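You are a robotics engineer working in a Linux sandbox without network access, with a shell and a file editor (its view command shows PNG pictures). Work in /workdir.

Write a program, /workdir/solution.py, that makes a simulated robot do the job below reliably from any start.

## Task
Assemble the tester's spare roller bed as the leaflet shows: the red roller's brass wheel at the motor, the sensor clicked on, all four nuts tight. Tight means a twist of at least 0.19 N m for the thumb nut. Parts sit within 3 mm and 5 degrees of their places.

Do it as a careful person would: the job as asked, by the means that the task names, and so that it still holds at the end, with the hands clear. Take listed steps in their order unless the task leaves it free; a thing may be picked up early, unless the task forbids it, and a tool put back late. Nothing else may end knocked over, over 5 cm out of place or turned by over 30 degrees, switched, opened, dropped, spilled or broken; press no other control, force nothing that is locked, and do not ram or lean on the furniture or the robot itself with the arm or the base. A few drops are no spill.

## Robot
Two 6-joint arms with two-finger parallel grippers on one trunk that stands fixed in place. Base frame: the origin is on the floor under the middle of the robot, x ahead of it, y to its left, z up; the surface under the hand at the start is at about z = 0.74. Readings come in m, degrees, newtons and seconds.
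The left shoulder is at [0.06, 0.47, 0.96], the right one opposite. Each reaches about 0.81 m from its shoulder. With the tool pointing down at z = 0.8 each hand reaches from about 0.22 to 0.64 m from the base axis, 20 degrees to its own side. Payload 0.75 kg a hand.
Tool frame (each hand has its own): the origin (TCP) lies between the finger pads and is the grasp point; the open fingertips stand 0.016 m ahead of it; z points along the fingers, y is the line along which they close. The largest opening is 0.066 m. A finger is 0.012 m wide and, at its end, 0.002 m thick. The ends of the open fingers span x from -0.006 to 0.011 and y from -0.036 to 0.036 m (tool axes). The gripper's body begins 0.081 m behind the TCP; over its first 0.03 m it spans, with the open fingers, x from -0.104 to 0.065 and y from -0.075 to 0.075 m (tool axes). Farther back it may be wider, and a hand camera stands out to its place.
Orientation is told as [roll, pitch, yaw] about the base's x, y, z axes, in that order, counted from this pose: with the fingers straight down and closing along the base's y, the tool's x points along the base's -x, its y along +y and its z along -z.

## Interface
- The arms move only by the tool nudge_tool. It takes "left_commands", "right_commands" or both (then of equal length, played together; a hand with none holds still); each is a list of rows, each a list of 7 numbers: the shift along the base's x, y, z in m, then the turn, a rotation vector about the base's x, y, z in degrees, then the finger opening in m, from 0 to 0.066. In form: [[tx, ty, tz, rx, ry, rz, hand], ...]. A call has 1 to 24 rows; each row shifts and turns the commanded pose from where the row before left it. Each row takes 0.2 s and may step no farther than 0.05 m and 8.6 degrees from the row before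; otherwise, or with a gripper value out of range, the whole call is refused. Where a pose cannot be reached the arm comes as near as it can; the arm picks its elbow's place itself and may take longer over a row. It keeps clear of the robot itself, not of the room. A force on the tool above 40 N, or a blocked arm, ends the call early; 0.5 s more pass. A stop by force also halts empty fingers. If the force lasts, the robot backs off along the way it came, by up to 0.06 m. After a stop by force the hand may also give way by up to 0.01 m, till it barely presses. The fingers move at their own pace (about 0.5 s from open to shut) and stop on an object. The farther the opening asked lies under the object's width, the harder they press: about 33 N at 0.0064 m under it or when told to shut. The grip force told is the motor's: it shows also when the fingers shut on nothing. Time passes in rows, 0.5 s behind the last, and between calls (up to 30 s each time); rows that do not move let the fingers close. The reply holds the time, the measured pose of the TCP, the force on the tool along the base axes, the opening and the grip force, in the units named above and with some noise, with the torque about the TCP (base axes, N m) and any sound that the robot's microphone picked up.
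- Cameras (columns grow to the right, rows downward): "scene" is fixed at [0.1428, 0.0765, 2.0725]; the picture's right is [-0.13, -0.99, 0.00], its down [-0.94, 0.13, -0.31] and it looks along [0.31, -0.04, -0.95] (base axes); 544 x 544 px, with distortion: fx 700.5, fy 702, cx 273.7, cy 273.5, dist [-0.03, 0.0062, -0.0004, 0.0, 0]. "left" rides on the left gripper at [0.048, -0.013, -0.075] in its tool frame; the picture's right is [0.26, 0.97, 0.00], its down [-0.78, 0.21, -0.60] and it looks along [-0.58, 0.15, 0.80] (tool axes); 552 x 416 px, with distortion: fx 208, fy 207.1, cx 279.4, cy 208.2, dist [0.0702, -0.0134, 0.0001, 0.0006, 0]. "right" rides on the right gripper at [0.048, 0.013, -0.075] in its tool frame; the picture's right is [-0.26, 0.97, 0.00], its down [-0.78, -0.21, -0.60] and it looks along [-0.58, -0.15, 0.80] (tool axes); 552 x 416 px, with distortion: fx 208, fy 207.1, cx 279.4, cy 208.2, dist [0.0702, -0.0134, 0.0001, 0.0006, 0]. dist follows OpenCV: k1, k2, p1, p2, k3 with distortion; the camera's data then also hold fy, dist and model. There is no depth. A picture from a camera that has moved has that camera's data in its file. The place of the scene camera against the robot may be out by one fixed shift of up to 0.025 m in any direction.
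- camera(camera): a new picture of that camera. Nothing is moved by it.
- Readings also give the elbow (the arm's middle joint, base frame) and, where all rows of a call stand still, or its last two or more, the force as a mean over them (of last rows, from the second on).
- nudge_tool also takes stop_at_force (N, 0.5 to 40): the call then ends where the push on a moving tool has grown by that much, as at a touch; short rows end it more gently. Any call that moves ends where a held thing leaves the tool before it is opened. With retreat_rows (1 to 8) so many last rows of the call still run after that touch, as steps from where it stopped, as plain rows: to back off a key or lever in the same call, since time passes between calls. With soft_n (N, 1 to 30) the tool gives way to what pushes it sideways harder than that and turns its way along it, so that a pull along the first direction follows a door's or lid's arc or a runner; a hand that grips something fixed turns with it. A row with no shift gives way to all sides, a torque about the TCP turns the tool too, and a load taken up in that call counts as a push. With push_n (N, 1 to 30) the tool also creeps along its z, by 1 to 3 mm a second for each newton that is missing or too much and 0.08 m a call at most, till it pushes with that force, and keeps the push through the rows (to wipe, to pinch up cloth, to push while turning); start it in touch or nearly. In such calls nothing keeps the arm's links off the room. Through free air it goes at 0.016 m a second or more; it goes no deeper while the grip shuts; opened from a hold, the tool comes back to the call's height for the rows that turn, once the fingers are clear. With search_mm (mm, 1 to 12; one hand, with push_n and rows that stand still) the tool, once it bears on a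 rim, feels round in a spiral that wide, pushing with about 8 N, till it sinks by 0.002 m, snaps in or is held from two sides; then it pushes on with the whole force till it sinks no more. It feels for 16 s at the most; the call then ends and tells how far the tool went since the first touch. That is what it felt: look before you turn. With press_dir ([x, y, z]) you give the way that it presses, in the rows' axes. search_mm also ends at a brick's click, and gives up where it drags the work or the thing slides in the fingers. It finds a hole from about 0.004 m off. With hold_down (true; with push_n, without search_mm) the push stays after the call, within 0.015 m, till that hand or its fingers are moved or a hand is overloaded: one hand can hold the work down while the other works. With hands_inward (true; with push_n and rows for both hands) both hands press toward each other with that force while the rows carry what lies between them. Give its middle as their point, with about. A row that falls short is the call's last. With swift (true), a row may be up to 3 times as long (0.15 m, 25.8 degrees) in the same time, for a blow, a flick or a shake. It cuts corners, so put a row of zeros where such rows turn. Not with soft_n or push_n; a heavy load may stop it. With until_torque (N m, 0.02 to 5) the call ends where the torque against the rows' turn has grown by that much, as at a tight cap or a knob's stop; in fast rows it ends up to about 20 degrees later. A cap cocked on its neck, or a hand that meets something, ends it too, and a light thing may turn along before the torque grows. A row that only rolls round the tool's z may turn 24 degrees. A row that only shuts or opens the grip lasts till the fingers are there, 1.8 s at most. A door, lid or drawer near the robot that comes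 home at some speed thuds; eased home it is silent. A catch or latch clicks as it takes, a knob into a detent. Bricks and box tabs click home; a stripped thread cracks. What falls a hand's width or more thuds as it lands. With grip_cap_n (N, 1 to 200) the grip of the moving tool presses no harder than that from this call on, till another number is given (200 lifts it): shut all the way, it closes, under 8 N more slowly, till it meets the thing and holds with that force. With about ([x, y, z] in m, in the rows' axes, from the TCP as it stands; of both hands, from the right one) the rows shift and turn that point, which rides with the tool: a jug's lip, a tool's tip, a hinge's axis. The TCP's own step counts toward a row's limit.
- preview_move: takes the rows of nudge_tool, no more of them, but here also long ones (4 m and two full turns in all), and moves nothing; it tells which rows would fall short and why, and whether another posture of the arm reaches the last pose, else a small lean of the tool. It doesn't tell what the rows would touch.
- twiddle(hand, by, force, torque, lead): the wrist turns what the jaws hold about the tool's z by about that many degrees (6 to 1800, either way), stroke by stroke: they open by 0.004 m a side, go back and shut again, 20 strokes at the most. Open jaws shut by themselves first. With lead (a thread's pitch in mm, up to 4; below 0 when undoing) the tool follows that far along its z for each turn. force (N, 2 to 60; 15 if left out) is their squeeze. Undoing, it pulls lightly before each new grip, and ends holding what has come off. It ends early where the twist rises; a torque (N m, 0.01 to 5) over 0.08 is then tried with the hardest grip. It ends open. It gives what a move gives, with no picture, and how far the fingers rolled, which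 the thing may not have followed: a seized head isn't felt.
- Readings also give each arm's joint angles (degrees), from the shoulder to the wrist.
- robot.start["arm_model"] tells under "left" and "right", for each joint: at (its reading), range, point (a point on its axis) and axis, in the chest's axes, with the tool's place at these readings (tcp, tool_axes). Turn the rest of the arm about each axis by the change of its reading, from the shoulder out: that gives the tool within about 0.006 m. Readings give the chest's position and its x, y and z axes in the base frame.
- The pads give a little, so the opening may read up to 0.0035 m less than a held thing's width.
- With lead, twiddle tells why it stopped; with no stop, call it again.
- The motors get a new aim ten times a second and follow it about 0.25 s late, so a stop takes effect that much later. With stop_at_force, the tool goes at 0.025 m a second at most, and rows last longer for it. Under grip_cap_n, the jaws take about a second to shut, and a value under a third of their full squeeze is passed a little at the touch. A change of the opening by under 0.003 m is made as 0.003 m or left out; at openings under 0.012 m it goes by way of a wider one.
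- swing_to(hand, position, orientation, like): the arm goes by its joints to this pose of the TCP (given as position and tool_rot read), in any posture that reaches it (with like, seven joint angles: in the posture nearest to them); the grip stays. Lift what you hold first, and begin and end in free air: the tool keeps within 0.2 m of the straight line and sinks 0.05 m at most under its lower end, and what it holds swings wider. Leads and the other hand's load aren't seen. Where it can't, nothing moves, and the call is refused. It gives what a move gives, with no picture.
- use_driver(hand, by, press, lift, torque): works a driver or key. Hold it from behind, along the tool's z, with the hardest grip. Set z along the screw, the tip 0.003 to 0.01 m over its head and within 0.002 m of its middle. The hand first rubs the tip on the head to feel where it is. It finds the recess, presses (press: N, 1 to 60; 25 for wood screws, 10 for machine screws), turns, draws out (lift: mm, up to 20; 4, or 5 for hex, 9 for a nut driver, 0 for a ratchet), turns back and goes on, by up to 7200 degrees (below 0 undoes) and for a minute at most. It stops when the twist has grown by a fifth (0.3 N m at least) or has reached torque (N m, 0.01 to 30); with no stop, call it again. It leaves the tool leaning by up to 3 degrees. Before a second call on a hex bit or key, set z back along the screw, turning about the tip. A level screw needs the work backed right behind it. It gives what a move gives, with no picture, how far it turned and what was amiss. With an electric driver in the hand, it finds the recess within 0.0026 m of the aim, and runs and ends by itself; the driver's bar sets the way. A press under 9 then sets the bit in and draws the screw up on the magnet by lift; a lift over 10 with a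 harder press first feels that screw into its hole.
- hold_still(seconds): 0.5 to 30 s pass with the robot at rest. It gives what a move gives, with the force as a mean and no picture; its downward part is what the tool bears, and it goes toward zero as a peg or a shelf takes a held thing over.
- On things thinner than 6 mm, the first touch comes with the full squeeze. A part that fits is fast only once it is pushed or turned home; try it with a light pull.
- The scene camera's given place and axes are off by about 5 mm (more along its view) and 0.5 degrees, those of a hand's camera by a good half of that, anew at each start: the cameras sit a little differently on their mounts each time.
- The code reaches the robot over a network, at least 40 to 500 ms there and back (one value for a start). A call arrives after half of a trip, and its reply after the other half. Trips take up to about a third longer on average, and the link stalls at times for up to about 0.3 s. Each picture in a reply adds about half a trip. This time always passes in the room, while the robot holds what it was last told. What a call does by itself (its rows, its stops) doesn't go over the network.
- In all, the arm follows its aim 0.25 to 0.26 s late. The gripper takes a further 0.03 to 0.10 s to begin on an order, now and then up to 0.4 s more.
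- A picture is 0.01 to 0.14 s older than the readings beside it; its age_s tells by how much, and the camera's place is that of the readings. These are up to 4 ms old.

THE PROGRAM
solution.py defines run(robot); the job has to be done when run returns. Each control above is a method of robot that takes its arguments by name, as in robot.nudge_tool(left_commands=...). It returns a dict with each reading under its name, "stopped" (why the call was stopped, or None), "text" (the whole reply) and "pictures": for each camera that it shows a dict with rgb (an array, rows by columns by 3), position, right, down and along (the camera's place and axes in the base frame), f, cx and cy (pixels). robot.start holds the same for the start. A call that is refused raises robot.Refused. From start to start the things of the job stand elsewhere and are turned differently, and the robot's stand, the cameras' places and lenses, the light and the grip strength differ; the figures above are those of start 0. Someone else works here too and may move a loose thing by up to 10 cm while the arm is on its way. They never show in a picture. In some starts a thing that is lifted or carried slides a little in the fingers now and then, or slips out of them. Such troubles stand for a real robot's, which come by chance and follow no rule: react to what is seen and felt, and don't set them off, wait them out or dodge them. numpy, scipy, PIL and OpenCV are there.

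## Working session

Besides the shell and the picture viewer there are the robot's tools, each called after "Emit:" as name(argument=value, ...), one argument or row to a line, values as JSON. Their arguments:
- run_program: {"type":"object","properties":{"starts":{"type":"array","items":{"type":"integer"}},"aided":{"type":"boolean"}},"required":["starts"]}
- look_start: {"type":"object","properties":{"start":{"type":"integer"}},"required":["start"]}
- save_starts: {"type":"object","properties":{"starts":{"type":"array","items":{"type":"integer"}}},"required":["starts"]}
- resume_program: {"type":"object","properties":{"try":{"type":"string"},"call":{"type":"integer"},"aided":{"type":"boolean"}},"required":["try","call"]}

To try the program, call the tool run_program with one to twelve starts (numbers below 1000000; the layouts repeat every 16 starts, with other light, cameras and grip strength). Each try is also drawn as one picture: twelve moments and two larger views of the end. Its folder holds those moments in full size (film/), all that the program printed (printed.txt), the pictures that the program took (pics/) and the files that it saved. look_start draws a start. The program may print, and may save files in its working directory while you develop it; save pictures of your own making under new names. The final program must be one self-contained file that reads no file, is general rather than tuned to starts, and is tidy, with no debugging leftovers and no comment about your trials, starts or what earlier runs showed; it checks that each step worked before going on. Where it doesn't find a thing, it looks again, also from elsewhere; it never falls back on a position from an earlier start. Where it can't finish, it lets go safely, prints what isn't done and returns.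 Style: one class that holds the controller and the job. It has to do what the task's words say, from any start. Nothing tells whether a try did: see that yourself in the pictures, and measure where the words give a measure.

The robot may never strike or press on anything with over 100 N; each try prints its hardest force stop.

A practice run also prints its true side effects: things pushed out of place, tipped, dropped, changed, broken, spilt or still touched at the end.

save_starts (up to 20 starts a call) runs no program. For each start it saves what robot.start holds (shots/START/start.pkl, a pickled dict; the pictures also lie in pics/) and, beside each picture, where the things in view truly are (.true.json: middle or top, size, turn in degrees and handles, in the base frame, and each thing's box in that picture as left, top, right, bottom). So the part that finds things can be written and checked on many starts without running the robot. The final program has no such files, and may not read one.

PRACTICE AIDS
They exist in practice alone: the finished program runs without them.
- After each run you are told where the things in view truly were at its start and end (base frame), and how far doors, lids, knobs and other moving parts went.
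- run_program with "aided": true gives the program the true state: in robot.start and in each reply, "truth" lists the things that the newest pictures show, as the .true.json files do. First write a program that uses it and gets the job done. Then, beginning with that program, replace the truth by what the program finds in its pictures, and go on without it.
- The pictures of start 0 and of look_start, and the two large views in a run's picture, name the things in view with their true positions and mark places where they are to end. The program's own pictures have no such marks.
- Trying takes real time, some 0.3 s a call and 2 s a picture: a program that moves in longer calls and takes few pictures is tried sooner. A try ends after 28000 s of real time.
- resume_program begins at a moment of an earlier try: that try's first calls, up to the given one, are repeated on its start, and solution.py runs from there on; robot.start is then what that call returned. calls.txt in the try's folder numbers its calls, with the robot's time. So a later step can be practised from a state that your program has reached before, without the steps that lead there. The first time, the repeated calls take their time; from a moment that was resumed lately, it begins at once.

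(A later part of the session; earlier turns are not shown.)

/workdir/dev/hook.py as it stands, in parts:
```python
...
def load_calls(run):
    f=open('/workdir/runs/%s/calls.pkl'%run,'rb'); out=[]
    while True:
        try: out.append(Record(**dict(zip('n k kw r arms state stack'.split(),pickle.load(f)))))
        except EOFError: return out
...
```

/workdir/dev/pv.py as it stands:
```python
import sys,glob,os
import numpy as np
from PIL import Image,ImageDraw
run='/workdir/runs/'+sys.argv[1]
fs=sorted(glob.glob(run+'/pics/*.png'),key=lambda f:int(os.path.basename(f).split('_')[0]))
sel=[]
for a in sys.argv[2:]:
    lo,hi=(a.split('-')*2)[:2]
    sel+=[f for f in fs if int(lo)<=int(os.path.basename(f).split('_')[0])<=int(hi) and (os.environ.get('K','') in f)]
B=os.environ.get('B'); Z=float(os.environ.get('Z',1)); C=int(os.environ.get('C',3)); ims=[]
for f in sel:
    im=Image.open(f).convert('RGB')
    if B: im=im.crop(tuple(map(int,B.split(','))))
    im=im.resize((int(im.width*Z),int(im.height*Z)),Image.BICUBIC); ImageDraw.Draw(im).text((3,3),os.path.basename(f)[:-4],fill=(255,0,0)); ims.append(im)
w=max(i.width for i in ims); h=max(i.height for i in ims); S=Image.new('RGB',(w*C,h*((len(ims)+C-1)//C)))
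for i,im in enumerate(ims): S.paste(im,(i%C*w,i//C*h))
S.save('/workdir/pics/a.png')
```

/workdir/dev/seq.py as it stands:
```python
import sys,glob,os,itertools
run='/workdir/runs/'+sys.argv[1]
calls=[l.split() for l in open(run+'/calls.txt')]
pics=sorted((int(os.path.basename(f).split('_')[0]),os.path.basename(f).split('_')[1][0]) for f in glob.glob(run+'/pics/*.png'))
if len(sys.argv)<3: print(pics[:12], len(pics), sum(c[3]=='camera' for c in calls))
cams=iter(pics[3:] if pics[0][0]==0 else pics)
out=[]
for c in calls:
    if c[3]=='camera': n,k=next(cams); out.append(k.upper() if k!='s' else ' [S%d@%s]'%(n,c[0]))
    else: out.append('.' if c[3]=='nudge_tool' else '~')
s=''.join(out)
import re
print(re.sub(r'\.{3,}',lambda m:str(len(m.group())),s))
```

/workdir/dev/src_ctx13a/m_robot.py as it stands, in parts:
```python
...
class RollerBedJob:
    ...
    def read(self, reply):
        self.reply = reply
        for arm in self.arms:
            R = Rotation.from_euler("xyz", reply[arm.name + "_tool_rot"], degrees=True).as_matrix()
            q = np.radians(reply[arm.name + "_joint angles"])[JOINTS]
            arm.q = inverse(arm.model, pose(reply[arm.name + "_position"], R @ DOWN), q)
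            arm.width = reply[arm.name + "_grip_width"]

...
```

View /workdir/pics/a.png

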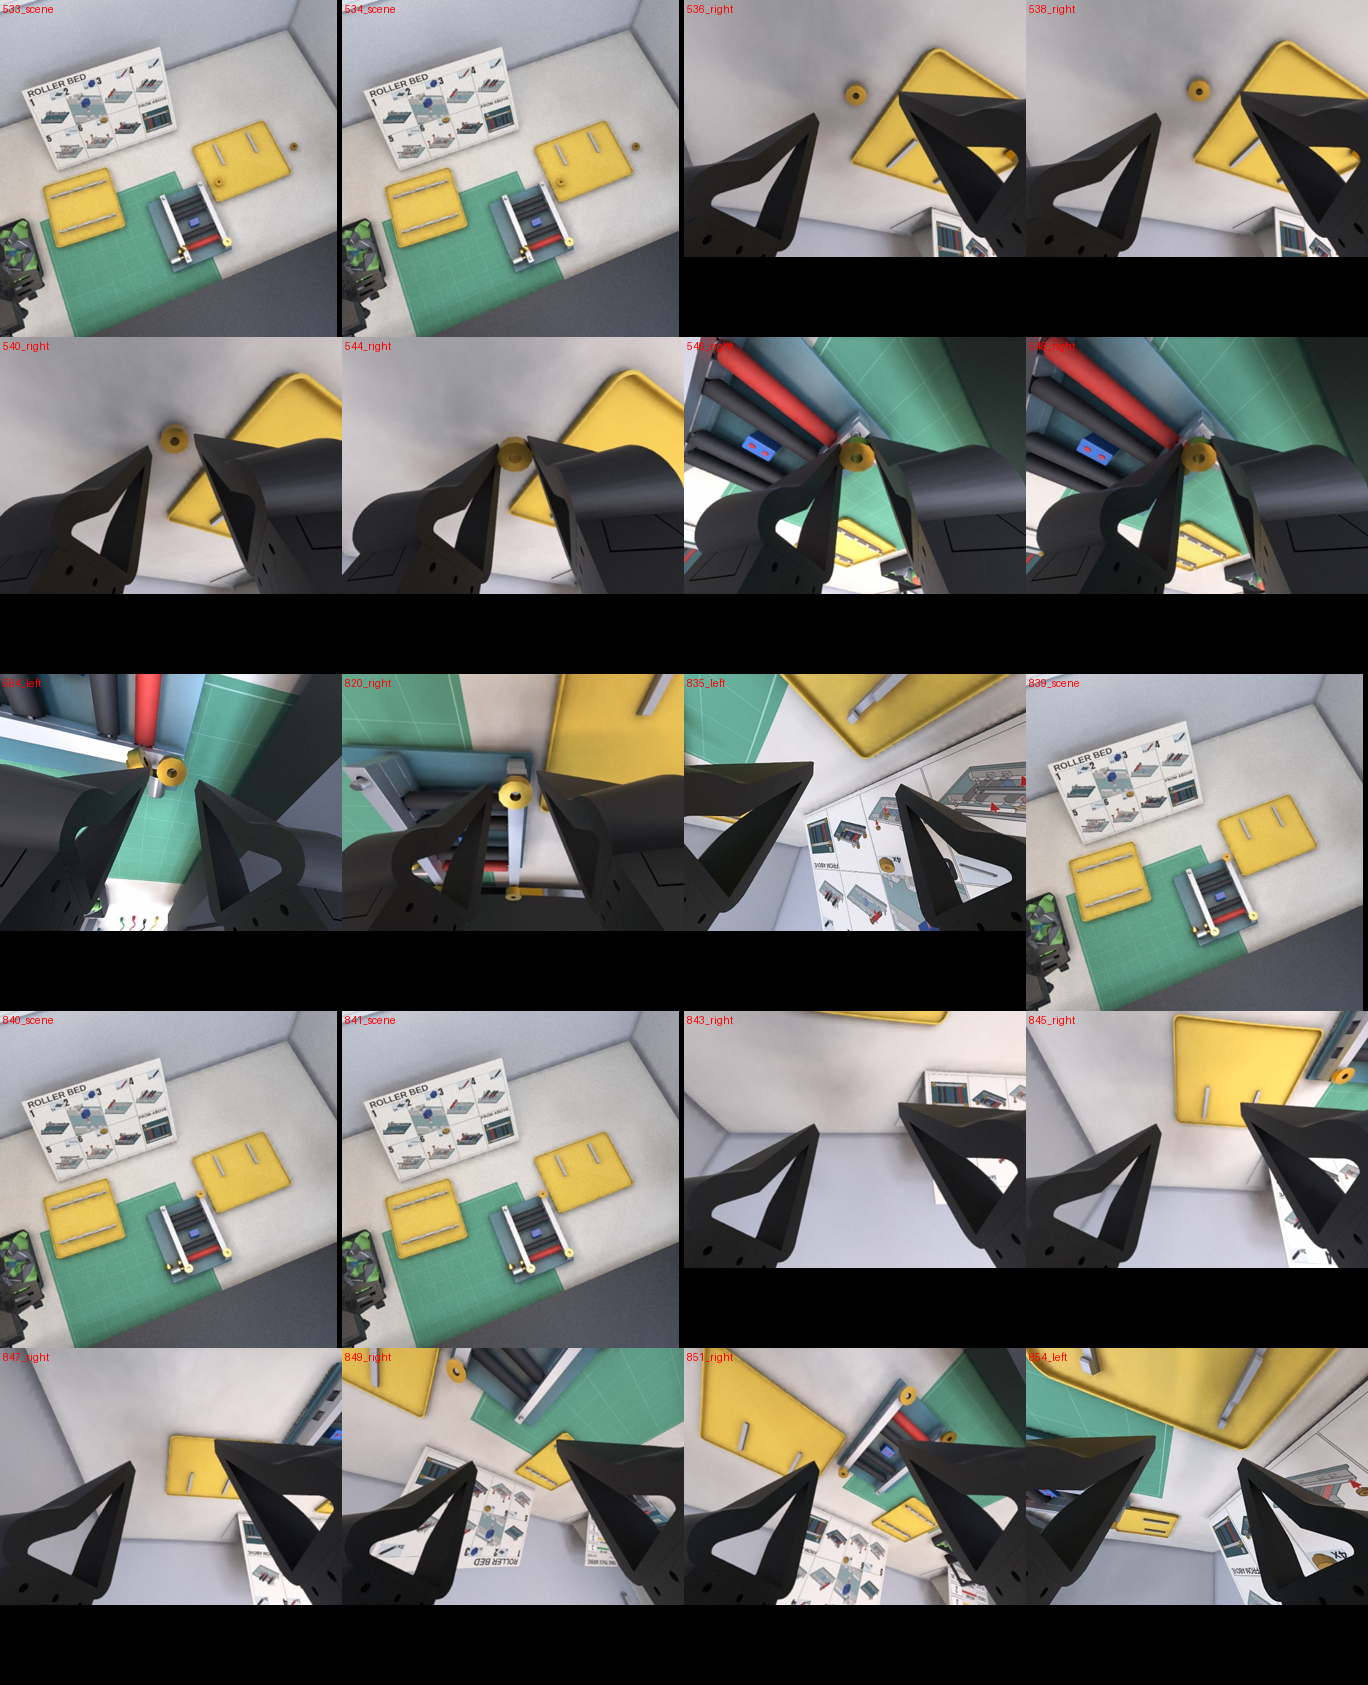

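```bash
cd /workdir; ls runs/053_start252/pics/*.png | sed 's/.*\///; s/.png//' | sort -n | awk -F_ '$1>410 && $1<520' | tr '\n' ' '; B=120,60,440,330 C=4 Z=1.05 python3 dev/pv.py 053_start252 430-461 466-470 476-505; sed -n '385,420p' runs/053_start252/calls.txt | awk '{printf "%s:%s:%s ", $1,$2,substr($4,1,2)}'
```

```text
423_right 425_right 427_right 431_right 433_right 435_right 449_left 459_left 464_scene 465_scene 469_left 474_scene 475_scene 477_right 479_right 481_right 485_right 487_right 493_right 502_right 514_left 516_right 517_scene 519_left 385:695.3:nu 386:695.4:ca 387:699.3:nu 388:699.3:ca 389:701.8:nu 390:701.9:ca 391:704.6:nu 392:706.0:nu 393:707.4:nu 394:709.2:nu 395:711.6:nu 396:713.4:nu 397:714.2:nu 398:715.6:nu 399:717.4:nu 400:721.8:nu 401:727.3:nu 402:728.5:nu 403:728.6:ca 404:730.2:nu 405:731.6:nu 406:733.0:nu 407:734.4:nu 408:735.7:nu 409:736.5:nu 410:740.3:nu 411:741.7:nu 412:745.5:nu 413:745.6:ca 414:746.6:sw 415:747.4:sw 416:752.9:nu 417:754.0:nu 418:754.1:ca 419:755.2:ca 420:761.5:nu 
```

View /workdir/pics/a.png

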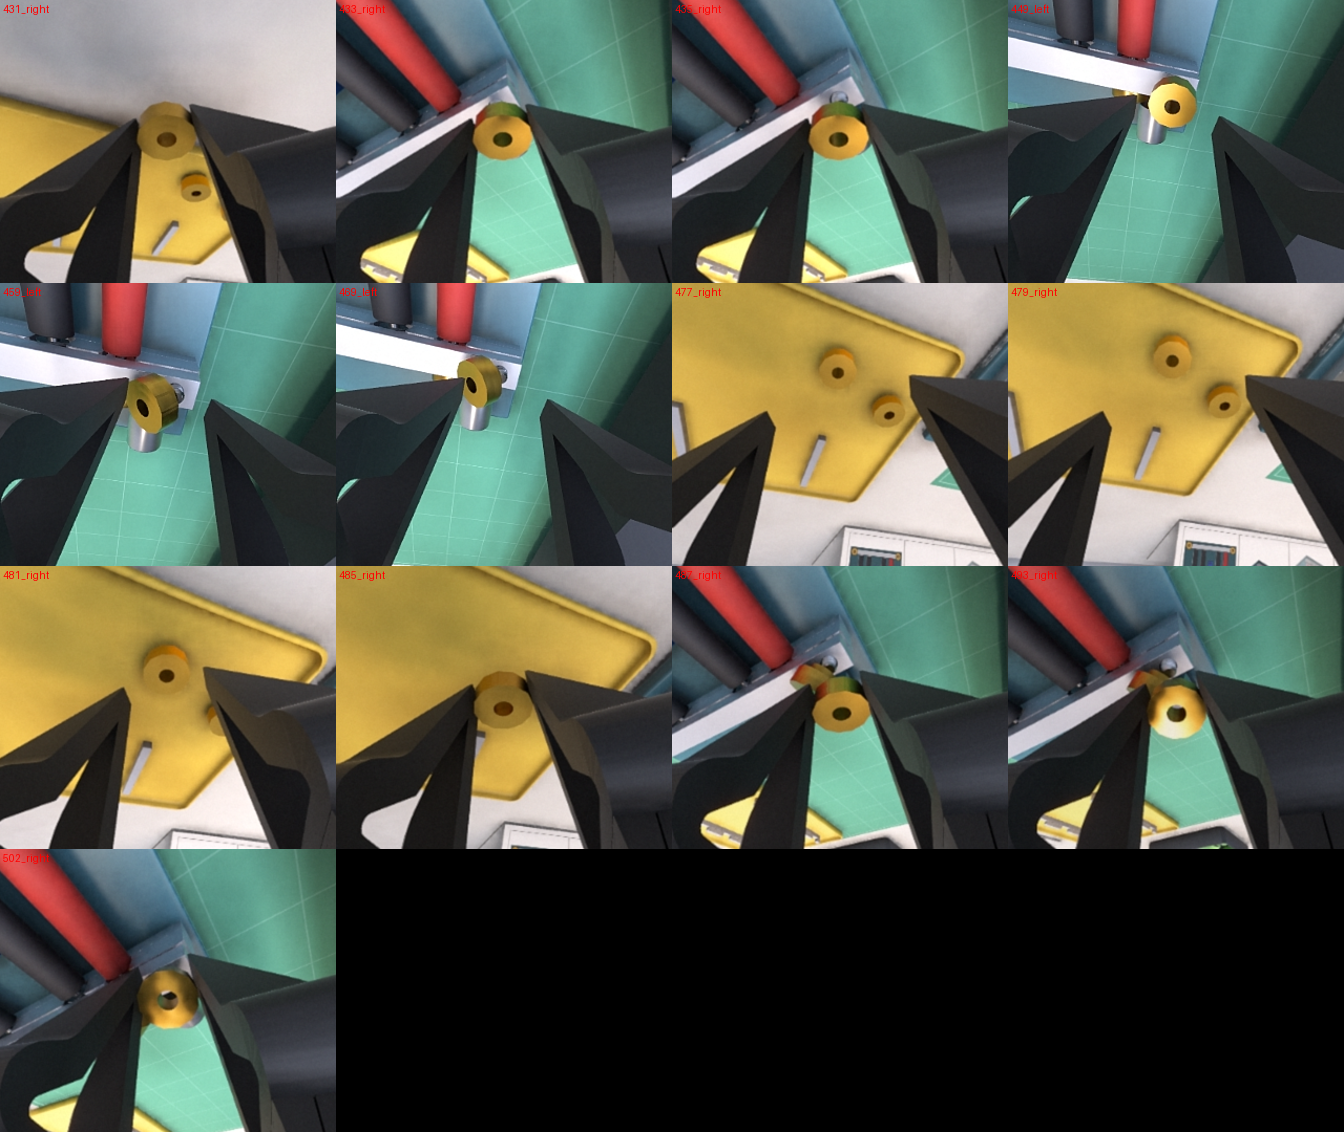

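```bash
cd /workdir; grep -c "run_nut" runs/0[2-4]*/log.txt | awk -F: '$2>0{n++; s+=$2} END{print n" runs with strokes", s}'; grep -h "screw_down ====" runs/0[2-4]*/log.txt | wc -l; grep "SETBACK in take_nut\|SETBACK in screw_down" runs/0[2-5]*/log.txt | cut -c1-140; echo; grep -h -B3 -A1 "holds_fast -> False" runs/04[1-6]*/log.txt | cut -c1-150 | head -30; grep -h "holds_fast" runs/04[1-6]*/log.txt | awk '{print $4}' | sort | uniq -c
```

```text
57 runs with strokes 1558
264
runs/034_start12/log.txt:477 SETBACK in take_nut : the nut wasn't gripped
runs/034_start12/log.txt:487 SETBACK in take_nut : the nut doesn't show on its stud
runs/034_start12/log.txt:496 SETBACK in take_nut : the nut doesn't show on its stud
runs/034_start12/log.txt:505 SETBACK in take_nut : the nut doesn't show on its stud
runs/034_start12/log.txt:514 SETBACK in take_nut : the nut doesn't show on its stud
runs/034_start12/log.txt:523 SETBACK in take_nut : the nut doesn't show on its stud
runs/034_start5/log.txt:459 SETBACK in take_nut : the nut doesn't show on its stud
runs/034_start7/log.txt:599 SETBACK in take_nut : the nut doesn't show on its stud
runs/037_start16/log.txt:600 SETBACK in take_nut : the nut doesn't show on its stud
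runs/037_start18/log.txt:532 SETBACK in take_nut : the nut doesn't show on its stud
runs/037_start24/log.txt:513 SETBACK in take_nut : the nut doesn't show on its stud
runs/037_start28/log.txt:621 SETBACK in take_nut : the nut doesn't show on its stud
runs/037_start28/log.txt:634 SETBACK in take_nut : the nut doesn't show on its stud
runs/037_start28/log.txt:646 SETBACK in take_nut : the nut doesn't show on its stud
runs/037_start28/log.txt:657 SETBACK in take_nut : the nut doesn't show on its stud
runs/037_start28/log.txt:669 SETBACK in take_nut : the nut doesn't show on its stud
runs/037_start28/log.txt:682 SETBACK in take_nut : the nut doesn't show on its stud
runs/037_start28/log.txt:694 SETBACK in take_nut : the nut doesn't show on its stud
runs/037_start28/log.txt:708 SETBACK in take_nut : the nut doesn't show on its stud
runs/037_start28/log.txt:720 SETBACK in take_nut : the nut doesn't show on its stud
runs/037_start30/log.txt:657 SETBACK in take_nut : the nut doesn't show on its stud
runs/037_start30/log.txt:666 SETBACK in take_nut : the nut doesn't show on its stud
runs/037_start30/log.txt:677 SETBACK in take_nut : the nut doesn't show on its stud
runs/037_start30/log.txt:687 SETBACK in take_nut : the nut doesn't show on its stud
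runs/037_start30/log.txt:697 SETBACK in take_nut : the nut doesn't show on its stud
runs/037_start30/log.txt:708 SETBACK in take_nut : the nut doesn't show on its stud
runs/037_start30/log.txt:718 SETBACK in take_nut : the nut doesn't show on its stud
runs/037_start30/log.txt:728 SETBACK in take_nut : the nut doesn't show on its stud
runs/037_start30/log.txt:737 SETBACK in take_nut : the nut doesn't show on its stud
runs/043_start110/log.txt:570 SETBACK in screw_down : the nut is out of reach
runs/043_start110/log.txt:575 SETBACK in screw_down : the nut is out of reach
runs/043_start110/log.txt:579 SETBACK in screw_down : the nut is out of reach
runs/043_start110/log.txt:603 SETBACK in screw_down : the nut is out of reach
runs/043_start110/log.txt:607 SETBACK in screw_down : the nut is out of reach
runs/043_start110/log.txt:611 SETBACK in screw_down : the nut is out of reach
runs/043_start110/log.txt:635 SETBACK in screw_down : the nut is out of reach
runs/043_start110/log.txt:639 SETBACK in screw_down : the nut is out of reach
runs/043_start110/log.txt:643 SETBACK in screw_down : the nut is out of reach
runs/043_start110/log.txt:667 SETBACK in screw_down : the nut is out of reach
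runs/043_start122/log.txt:616 SETBACK in screw_down : the nut is out of reach
runs/043_start122/log.txt:621 SETBACK in screw_down : the nut is out of reach
runs/043_start122/log.txt:625 SETBACK in screw_down : the nut is out of reach
runs/043_start122/log.txt:676 SETBACK in take_nut : the nut wasn't gripped

518    fit188 thumb nut score 0.71 sup 44 [ 1.38 -0.39  0.24 -0.12 -0.19  0.04]
518    fit189 frame score 0.48 sup 142 [ 1.38  0.61 -0.14 -0.25 -0.18 -0.04]
524   lower -> True [-0.55  0.57  1.66 -0.03  0.05  0.12] lean 32 roll 0 yaw 60 [-1.4, -0.2, -0.8]
526   holds_fast -> False
528    fit190 thumb nut score 0.70 sup 43 [ 1.42 -0.35 -0.01 -0.36 -1.13  0.05]
--
339    fit156 thumb nut score 0.94 sup 45 [ 0.39 -0.56  0.47  0.44  0.3   0.01]
339    fit157 frame score 0.63 sup 371 [ 0.37  0.34 -0.69  0.16 -0.05 -0.08]
345   lower -> True [ 1.04  1.19  3.29  0.25 -0.24  0.07] lean 8 roll -0 yaw 75 [-0.8, -4.0, -0.5]
347   holds_fast -> False
349    fit158 thumb nut score 0.93 sup 46 [ 0.87 -1.41 -0.02  0.4   0.27  0.01]
--
451    fit181 thumb nut score 0.90 sup 50 [ 2.9   1.59  1.24 -0.85  1.67 -0.09]
451    fit182 frame score 0.56 sup 344 [ 0.89 -0.47  0.12  0.27  0.02 -0.08]
457   lower -> True [-0.51  1.    1.19  0.54  0.01  0.16] lean 18 roll -0 yaw 75 [-2.0, -3.9, 1.4]
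459   holds_fast -> False
461    fit183 thumb nut score 0.89 sup 50 [ 2.55  1.36  1.44 -0.49  0.89 -0.04]
--
475    fit184 thumb nut score 0.86 sup 43 [-1.4  -2.64  0.48  0.6  -0.25 -0.  ]
475    fit185 frame score 0.67 sup 363 [-0.35  0.89 -0.13 -0.02 -0.12  0.04]
479   lower -> True [-0.58  1.43  1.98  0.32 -0.02  0.02] lean 1 roll 0 yaw 60 [-1.4, -1.6, -0.5]
481   holds_fast -> False
483    fit186 thumb nut score 0.86 sup 43 [-1.18 -2.13 -0.05  2.21 -1.21  0.  ]
483    fit187 frame score 0.67 sup 359 [-0.04  0.42 -0.27 -0.06 -0.15  0.  ]
485   lower -> True [-0.66  0.71 -0.07  0.19 -0.07 -0.01] lean 3 roll 0 yaw 60 [-3.4, -6.0, -4.9]
487   holds_fast -> False
489    fit188 thumb nut score 0.87 sup 43 [-1.02 -1.83 -0.26  2.07 -1.16  0.  ]
--
692    fit218 thumb nut score 0.87 sup 48 [ 0.26  1.47  0.03  0.79 -0.25  0.05]
692    fit219 frame score 0.57 sup 137 [-0.56 -0.33  0.61 -0.27  0.01 -0.06]
     44 False
    112 True
      1 in
```

```bash
cd /workdir; dev/lg.sh 043_start113 330 420 | cut -c1-170 | head -60; cat src/n_pull.py | sed -n 1,25p
```

```text
331 run_nut -> left False 1498 0.0245 0.07
337 run_nut -> left False 1798 0.0231 0.09
344 run_nut -> left False 2097 0.0238 0.12
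352 run_nut -> left True 2120 0.0231 -0.03
370 wring_nut -> 0.36 0.0231
387 wring_nut -> 0.32 0.0231
402 wring_nut -> 0.32 0.0231
404 screw_down -> turned 2120
404 fit_part ==== thumb nut [-98. 61.] t772
408 pick right [ 468.13 -176. 758.9 ] tilt 0 lean 8 roll -0 yaw 30
409 sidestep -> 0
414 pick -> 0.0231 [-0.15 -0.09 -0.13 0.09 0.01 0.03]

    # Pulling the frame within reach

    def study_frame(self, arm):
        """Looks at the frame from three sides, which shows how the arm's readings are off."""
        self.park(but=arm)
        seen = 0
        for height, swing in ((0.16, 0), (0.12, 0.8), (0.1, -0.8)):
            middle = self.bed()[:3, 3]
            outward = heading(middle - arm.shoulder)
            point = middle + yawed(outward + swing / 2) @ (-0.07, 0, height)
            self.travel(arm, self.leaning(arm, point, outward + swing))
            seen += self.sight_frame(self.look(arm)) is not None
        if seen < 2:
            raise RuntimeError("the frame isn't where it was seen")

    def obstacles(self, but=None):
        parts = [surface(part.kind.shape, part.T) for part in self.parts if part is not but]
        return np.vstack([*parts, self.trays, UP])

    def unhandiness(self, spots):
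        """How far (mm) the places on the frame are out of easy reach, for rows of x, y, yaw."""
        def placed(points):
            flat = np.array(points)[:, :2] @ (1, 1j)
            return (spots[:, :2] @ (1, 1j))[:, None] + np.exp(1j * spots[:, 2:]) * flat
```

```bash
cd /workdir; cat > dev/t87.py <<'E'
exec(open('/workdir/dev/hook.py').read())
rows=[]
for run in sorted(glob.glob('/workdir/runs/04[1-6]_*')):
    name=os.path.basename(run)
    if not os.path.exists(run+'/calls.pkl'): continue
    C=load_calls(name)
    for i,c in enumerate(C):
        if 'holds_fast' in c.stack and 'start_nut' in c.stack and c.k=='nudge_tool' and 'holds_fast' not in C[i-1].stack:
            a='left' if 'left_commands' in c.kw else 'right'
            dz=(c.r[a+'_position'][2]-C[i-1].r[a+'_position'][2])*1e3
            rows.append((dz,c.r[a+'_force'][2],C[i-1].r[a+'_force'][2],name,c.n,a))
rows.sort()
print(' '.join('%.1f(%.0f,%.0f)'%r[:3] for r in rows))
E
python3 dev/t87.py; for r in runs/05[23]_*; do echo -n "$(basename $r) "; python3 dev/seq.py $(basename $r) x | sed 's/ \[S[0-9]*@\([0-9]*\)\]/[\1]/g' | grep -o ".\{14\}~~.\{0,3\}\[[0-9]*\]\(\[[0-9]*\]\)*" | head -6 | tr '\n' ' '; echo; done
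```

```text
-3.2(-9,4) -1.0(-3,-0) -0.3(-6,-0) -0.1(-6,4) -0.1(-3,1) 0.0(-12,-2) 0.0(-12,-4) 0.0(-8,-2) 0.0(-7,3) 0.0(-7,1) 0.0(-6,-4) 0.0(-5,0) 0.0(-3,1) 0.0(-2,-2) 0.1(-14,2) 0.1(-14,0) 0.1(-12,6) 0.1(-10,2) 0.1(-10,-1) 0.1(-10,0) 0.1(-10,3) 0.1(-10,4) 0.1(-9,2) 0.1(-9,4) 0.1(-9,-4) 0.1(-9,1) 0.1(-7,3) 0.1(-7,-1) 0.1(-6,0) 0.1(-6,-4) 0.1(-4,-4) 0.1(-0,-2) 0.1(-12,4) 0.2(-17,2) 0.2(-15,2) 0.2(-14,5) 0.2(-14,2) 0.2(-12,3) 0.2(-11,-1) 0.2(-11,5) 0.2(-9,6) 0.2(-8,4) 0.2(-8,2) 0.2(-8,1) 0.2(-6,2) 0.2(-6,4) 0.2(-12,3) 0.2(-11,1) 0.2(-9,2) 0.2(-8,2) 0.2(-8,-2) 0.2(-6,2) 0.2(-1,2) 0.3(-13,4) 0.3(-13,-0) 0.3(-8,3) 0.3(-8,-5) 0.3(-8,2) 0.3(-8,-4) 0.3(-8,-2) 0.3(-10,2) 0.3(-4,-3) 0.4(-15,2) 0.4(-13,8) 0.4(-10,4) 0.4(-8,1) 0.4(-8,-2) 0.4(-5,-1) 0.4(-3,4) 0.4(-14,1) 0.4(-14,2) 0.4(-11,2) 0.4(-10,0) 0.4(-8,-3) 0.4(-5,5) 0.4(-5,-1) 0.4(-4,3) 0.5(-11,-3) 0.5(-8,-2) 0.5(-6,-4) 0.5(-6,1) 0.5(-18,1) 0.6(-10,4) 0.7(-7,-7) 0.7(-8,2) 0.7(-7,-2) 0.7(-3,1) 0.8(-18,3) 0.8(-9,-1) 0.8(-4,3) 0.8(-8,-1) 0.8(-3,-1) 0.8(-2,2) 0.9(-8,-3) 0.9(-8,11) 0.9(-7,-2) 0.9(-5,-2) 0.9(-3,-0) 0.9(-3,2) 1.0(-12,6) 1.0(-9,2) 1.0(-9,5) 1.0(-5,2) 1.1(-13,-0) 1.1(-10,-2) 1.1(-10,1) 1.1(-9,1) 1.1(-8,-5) 1.1(-8,1) 1.2(-8,-2) 1.9(-4,-0) 2.3(-2,-0) 2.5(-2,-2) 2.7(-8,3) 2.8(-3,-0) 2.8(-3,-2) 3.0(-2,-0) 3.1(-3,-0) 3.3(-2,-1) 3.4(-2,-0) 3.6(-3,-3) 3.6(-3,1) 3.6(-1,-1) 3.7(-3,-2) 3.7(-2,-1) 3.8(-4,-0) 3.9(-2,-1) 4.0(-3,0) 4.0(-3,-3) 4.0(-2,-2) 4.2(-2,-1) 4.2(0,3) 4.4(-3,-2) 4.5(-3,-2) 4.6(-3,-2) 4.6(-2,-0) 4.6(-2,-2) 4.8(-3,-2) 5.0(-3,-0) 5.1(-3,-2) 5.2(-2,-2) 5.2(-1,-2) 5.3(-2,-2) 5.5(-2,-0) 5.6(-1,-2) 5.7(-2,-0) 5.9(-1,-1) 6.0(-2,-1) 6.4(-2,0) 6.5(-2,0) 6.6(-2,-2) 6.9(-1,-2) 7.0(-1,-1) 7.4(-1,-1) 7.9(-1,-1) 8.0(-1,0) 8.6(-0,-0)
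052_start220 
052_start221 
052_start222 5]..[28]..L3R9~~8[55] 
052_start223 [22][23].L4R13~~7[53] R.R.R4R.R.R14L~~..[580][581] L8L4~~..L12R.R~~.[710][711] 
052_start224 
052_start225 
052_start226 
052_start227 .R5R..R.R17L8L~~..[393][394] R.[459][460]3L~~..[469][470] 
052_start228 ].R.R.R.R..L.L~~.[618][619][620] 
052_start229 .[23][24].L4R7~~7[48] .R4R4R..R..R.R~~.[282][283] 
052_start230 
052_start231 L4L..R.R.R3R.~~~~..[202][203] 
053_start232 ~~..L10R.R.R3~~~~..[444][445] 
053_start233 
053_start234 
053_start235 .R7R4R.R.R.R5~~~~..[265][266] 
053_start248 
053_start249 [22][23].L4R15~~6[54] .L3L4L.L.L.L5~~~.~.[118][119] 
053_start250 22][23]..L3R11~~6[50] R5R4R.R..R.R..~~3[243][244][245] R..L.L.L.L.L.L~~.[318][319][320] R..L.L.L.L.L.L~~.[349][350] 85][386].L.L.L~~.[396][397] 
053_start251 7L4~~3L12R.R.R~~..[445] 
053_start252 R.R3R.R.R12L9L~~..[418][419] 10R9R6~~..R13L~~.[784][785][786] .L.L.L.L.L.L.L~~.[881][882][883] R.R.R..L.L.L.L~~.[908][909][910] R..L.L.L.L.L.L~~.[993][994] 
053_start253 
053_start254 R19[86]..R.R.R~~..[98] 
053_start255 R3~~..R15R.R.R~~.[394][395] 0L6L4~~..L12L7~~..[710][711] 
```

```bash
cd /workdir; ls; ls src dev; wc -l src/*; cat src/m_seek.py
```

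```text
dev
pics
runs
shots
solution.py
src
start0
dev:
__pycache__
ba.py
ba2.py
build.sh
cl.py
ctl.py
e1.py
e2.py
e3.py
ed.py
ex.py
fetch.py
final_047.py
final_052.py
fing.pkl
fm.py
fpar.pkl
geo.py
hook.py
kin.py
lay.py
lg.sh
lib.py
mont.py
nuton.py
plot.py
pm.py
pv.py
sb.sh
scenes.pkl
seq.py
sf.py
showfits.py
spots.pkl
src_ctx10a
src_ctx11a
src_ctx12a
src_ctx12b
src_ctx12c
src_ctx13a
src_ctx4a
src_ctx5a
src_ctx6a
src_ctx7a
src_ctx8a
src_ctx9a
st.py
sx.sh
t1.py
t10.py
t11.py
t12.py
t13.py
t14.py
t15.py
t2.py
t20.py
t21.py
t22.py
t23.py
t24.py
t25.py
t3.py
t30.py
t31.py
t32.py
t33.py
t34.py
t35.py
t36.py
t37.py
t38.py
t39.py
t4.py
t40.py
t41.py
t42.py
t43.py
t5.py
t50.py
t51.py
t52.py
t53.py
t54.py
t55.py
t56.py
t57.py
t58.py
t59.py
t6.py
t60.py
t61.py
t62.py
t63.py
t64.py
t65.py
t66.py
t67.py
t68.py
t69.py
t7.py
t70.py
t71.py
t72.py
t73.py
t74.py
t75.py
t76.py
t77.py
t78.py
t79.py
t8.py
t80.py
t81.py
t82.py
t83.py
t84.py
t85.py
t86.py
t87.py
t9.py
trunk.pkl
u1.py
u2.py
vis.py
x1.py
x10.py
x2.py
x3.py
x5.py
x6.py
x7.py
x8.py
x9.py
zoom.py

src:
a_geometry.py
b_models.py
c_vision.py
c_wide.py
d_kinds.py
m_robot.py
m_seek.py
n_pull.py
o_handle.py
p_nuts.py
  117 src/a_geometry.py
  174 src/b_models.py
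  208 src/c_vision.py
  115 src/c_wide.py
  130 src/d_kinds.py
  322 src/m_robot.py
   91 src/m_seek.py
  138 src/n_pull.py
  393 src/o_handle.py
  158 src/p_nuts.py
 1846 total

    # Finding things

    def overlook(self):
        """The scene camera's view of the table; a parked arm in its way swings inward meanwhile."""
        self.park()
        eye = np.array(self.robot.start["pictures"]["scene"]["position"])
        arm = max(self.arms, key=lambda arm: arm.side * eye[1])
        if hidden(with_planes(self.bulk(arm)), eye, WORK_AREA).mean() < 0.02:
            return self.look()
        parked = arm.aim
        self.send({arm.name: np.linspace(parked, parked + 1.5 * np.eye(6)[0], 12)[1:]})
        view = self.look()
        arm.parked = not self.send({arm.name: np.linspace(arm.aim, parked, 12)[1:]})
        return view

    def overviews(self):
        """Views of the table: the scene camera's, then more and more from the raised hands."""
        yield self.overlook()
        for arm in self.arms[::-1]:
            self.park(but=arm)
            arm.opening = WIDE_OPEN
            for bearing, distance in product((0.35, 0.9), (0.6, 0.45, 0.3)):
                point = arm.shoulder + yawed(-arm.side * bearing) @ (distance, 0, 0.03)
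                self.travel(arm, self.leaning(arm, point))
                yield self.look(arm)

    def find_frame(self):
        for view in self.overviews():
            if self.doubt[BED, BED].max() < 0.1 and self.sight_frame(view) is not None:
                return
            best = max(spot(view, flatten(view), FRAME, 2), key=lambda frame: frame.merit)
            state, doubt = self.state.copy(), self.doubt.copy()
            self.state[BED] = *best.T[:2, 3], heading(best.T[:3, 0])
            self.doubt[BED] = self.doubt[:, BED] = 0
            self.loosen_frame(40, 4)
            if best.merit > 0.7 and self.sight_frame(view) is not None:
                return
            self.state, self.doubt = state, doubt
        raise RuntimeError("the frame wasn't found")

    def spot_parts(self, view, kinds):
        """Lists the loose parts of these kinds that show; a dropped one is also sought on the frame."""
        whole = Record(**vars(view))
        cover(view, Record(solids=self.bed_shape().solids[1:]), inv(view.T) @ self.bed())
        flat = flatten(view)
        if not view.arm:
            self.trays = tray_points(flat)
        for kind in kinds:
            wanted = sum(k is kind for k, _ in LEAFLET[len(self.fitted):])
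            found = self.credible(view, spot(view, flat, kind, wanted + 3)) if wanted else []
            if kind.name in self.dropped and sum(part.merit > GOOD_MERIT for part in found) < wanted:
                found = self.credible(whole, spot(whole, flatten(whole), kind, wanted + 8))
            for part in found[:wanted]:
                self.note(part, view.T[:3, 3] - part.T[:3, 3])

    def credible(self, view, spotted):
        """What was spotted, best first, without fitted parts and what proved false before."""
        for part in spotted:
            sight = unit(part.T[:3, 3] - view.T[:3, 3])
            seats = [(self.bed() @ other.seat - view.T)[:3, 3] for other in self.fitted]
            part.merit -= sum(np.linalg.norm(np.cross(seat, sight)) < 0.012 for seat in seats)
            extent = np.ptp(part.kind.shape.points, axis=0) / 2 + 0.005
            part.merit -= 0.2 * sum(all(abs(carry(inv(part.footing), place)) < extent)
                                    for kind, place in self.misses if kind is part.kind)
        spotted = [part for part in spotted if part.merit > self.least_merit]
        return sorted(spotted, key=lambda part: -part.merit)

    def note(self, part, sight):
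        """Lists a loose part. One on the frame comes first; it may lie at any height along the sight."""
        x, y, _ = carry(inv(self.bed()), part.T[:3, 3]) / MM
        part.on_frame = abs(x) < 125 and abs(y - 18) < 107
        if part.on_frame:
            part.lifts = [pose(sight / sight[2] * height * MM) for height in range(0, 53, 13)]
            part.T = part.lifts[2] @ part.footing @ part.kind.stances[0]
        self.parts.insert(0 if part.on_frame else len(self.parts), part)

    def survey(self):
        self.parts = []
        self.spot_parts(self.overlook(), (SENSOR, DRIVE_ROLLER, IDLE_ROLLER, BAR, NUT))

    def find(self, kind):
        """The likeliest loose part of a kind; if none is known, looks for one all over the table."""
        views = self.overviews()
        while not any(part.kind is kind for part in self.parts):
            view = next(views, None)
            if view is None:
                self.least_merit -= 0.08
                raise RuntimeError(f"no {kind.name} was found")
            self.spot_parts(view, [kind])
        return next(part for part in self.parts if part.kind is kind)
```

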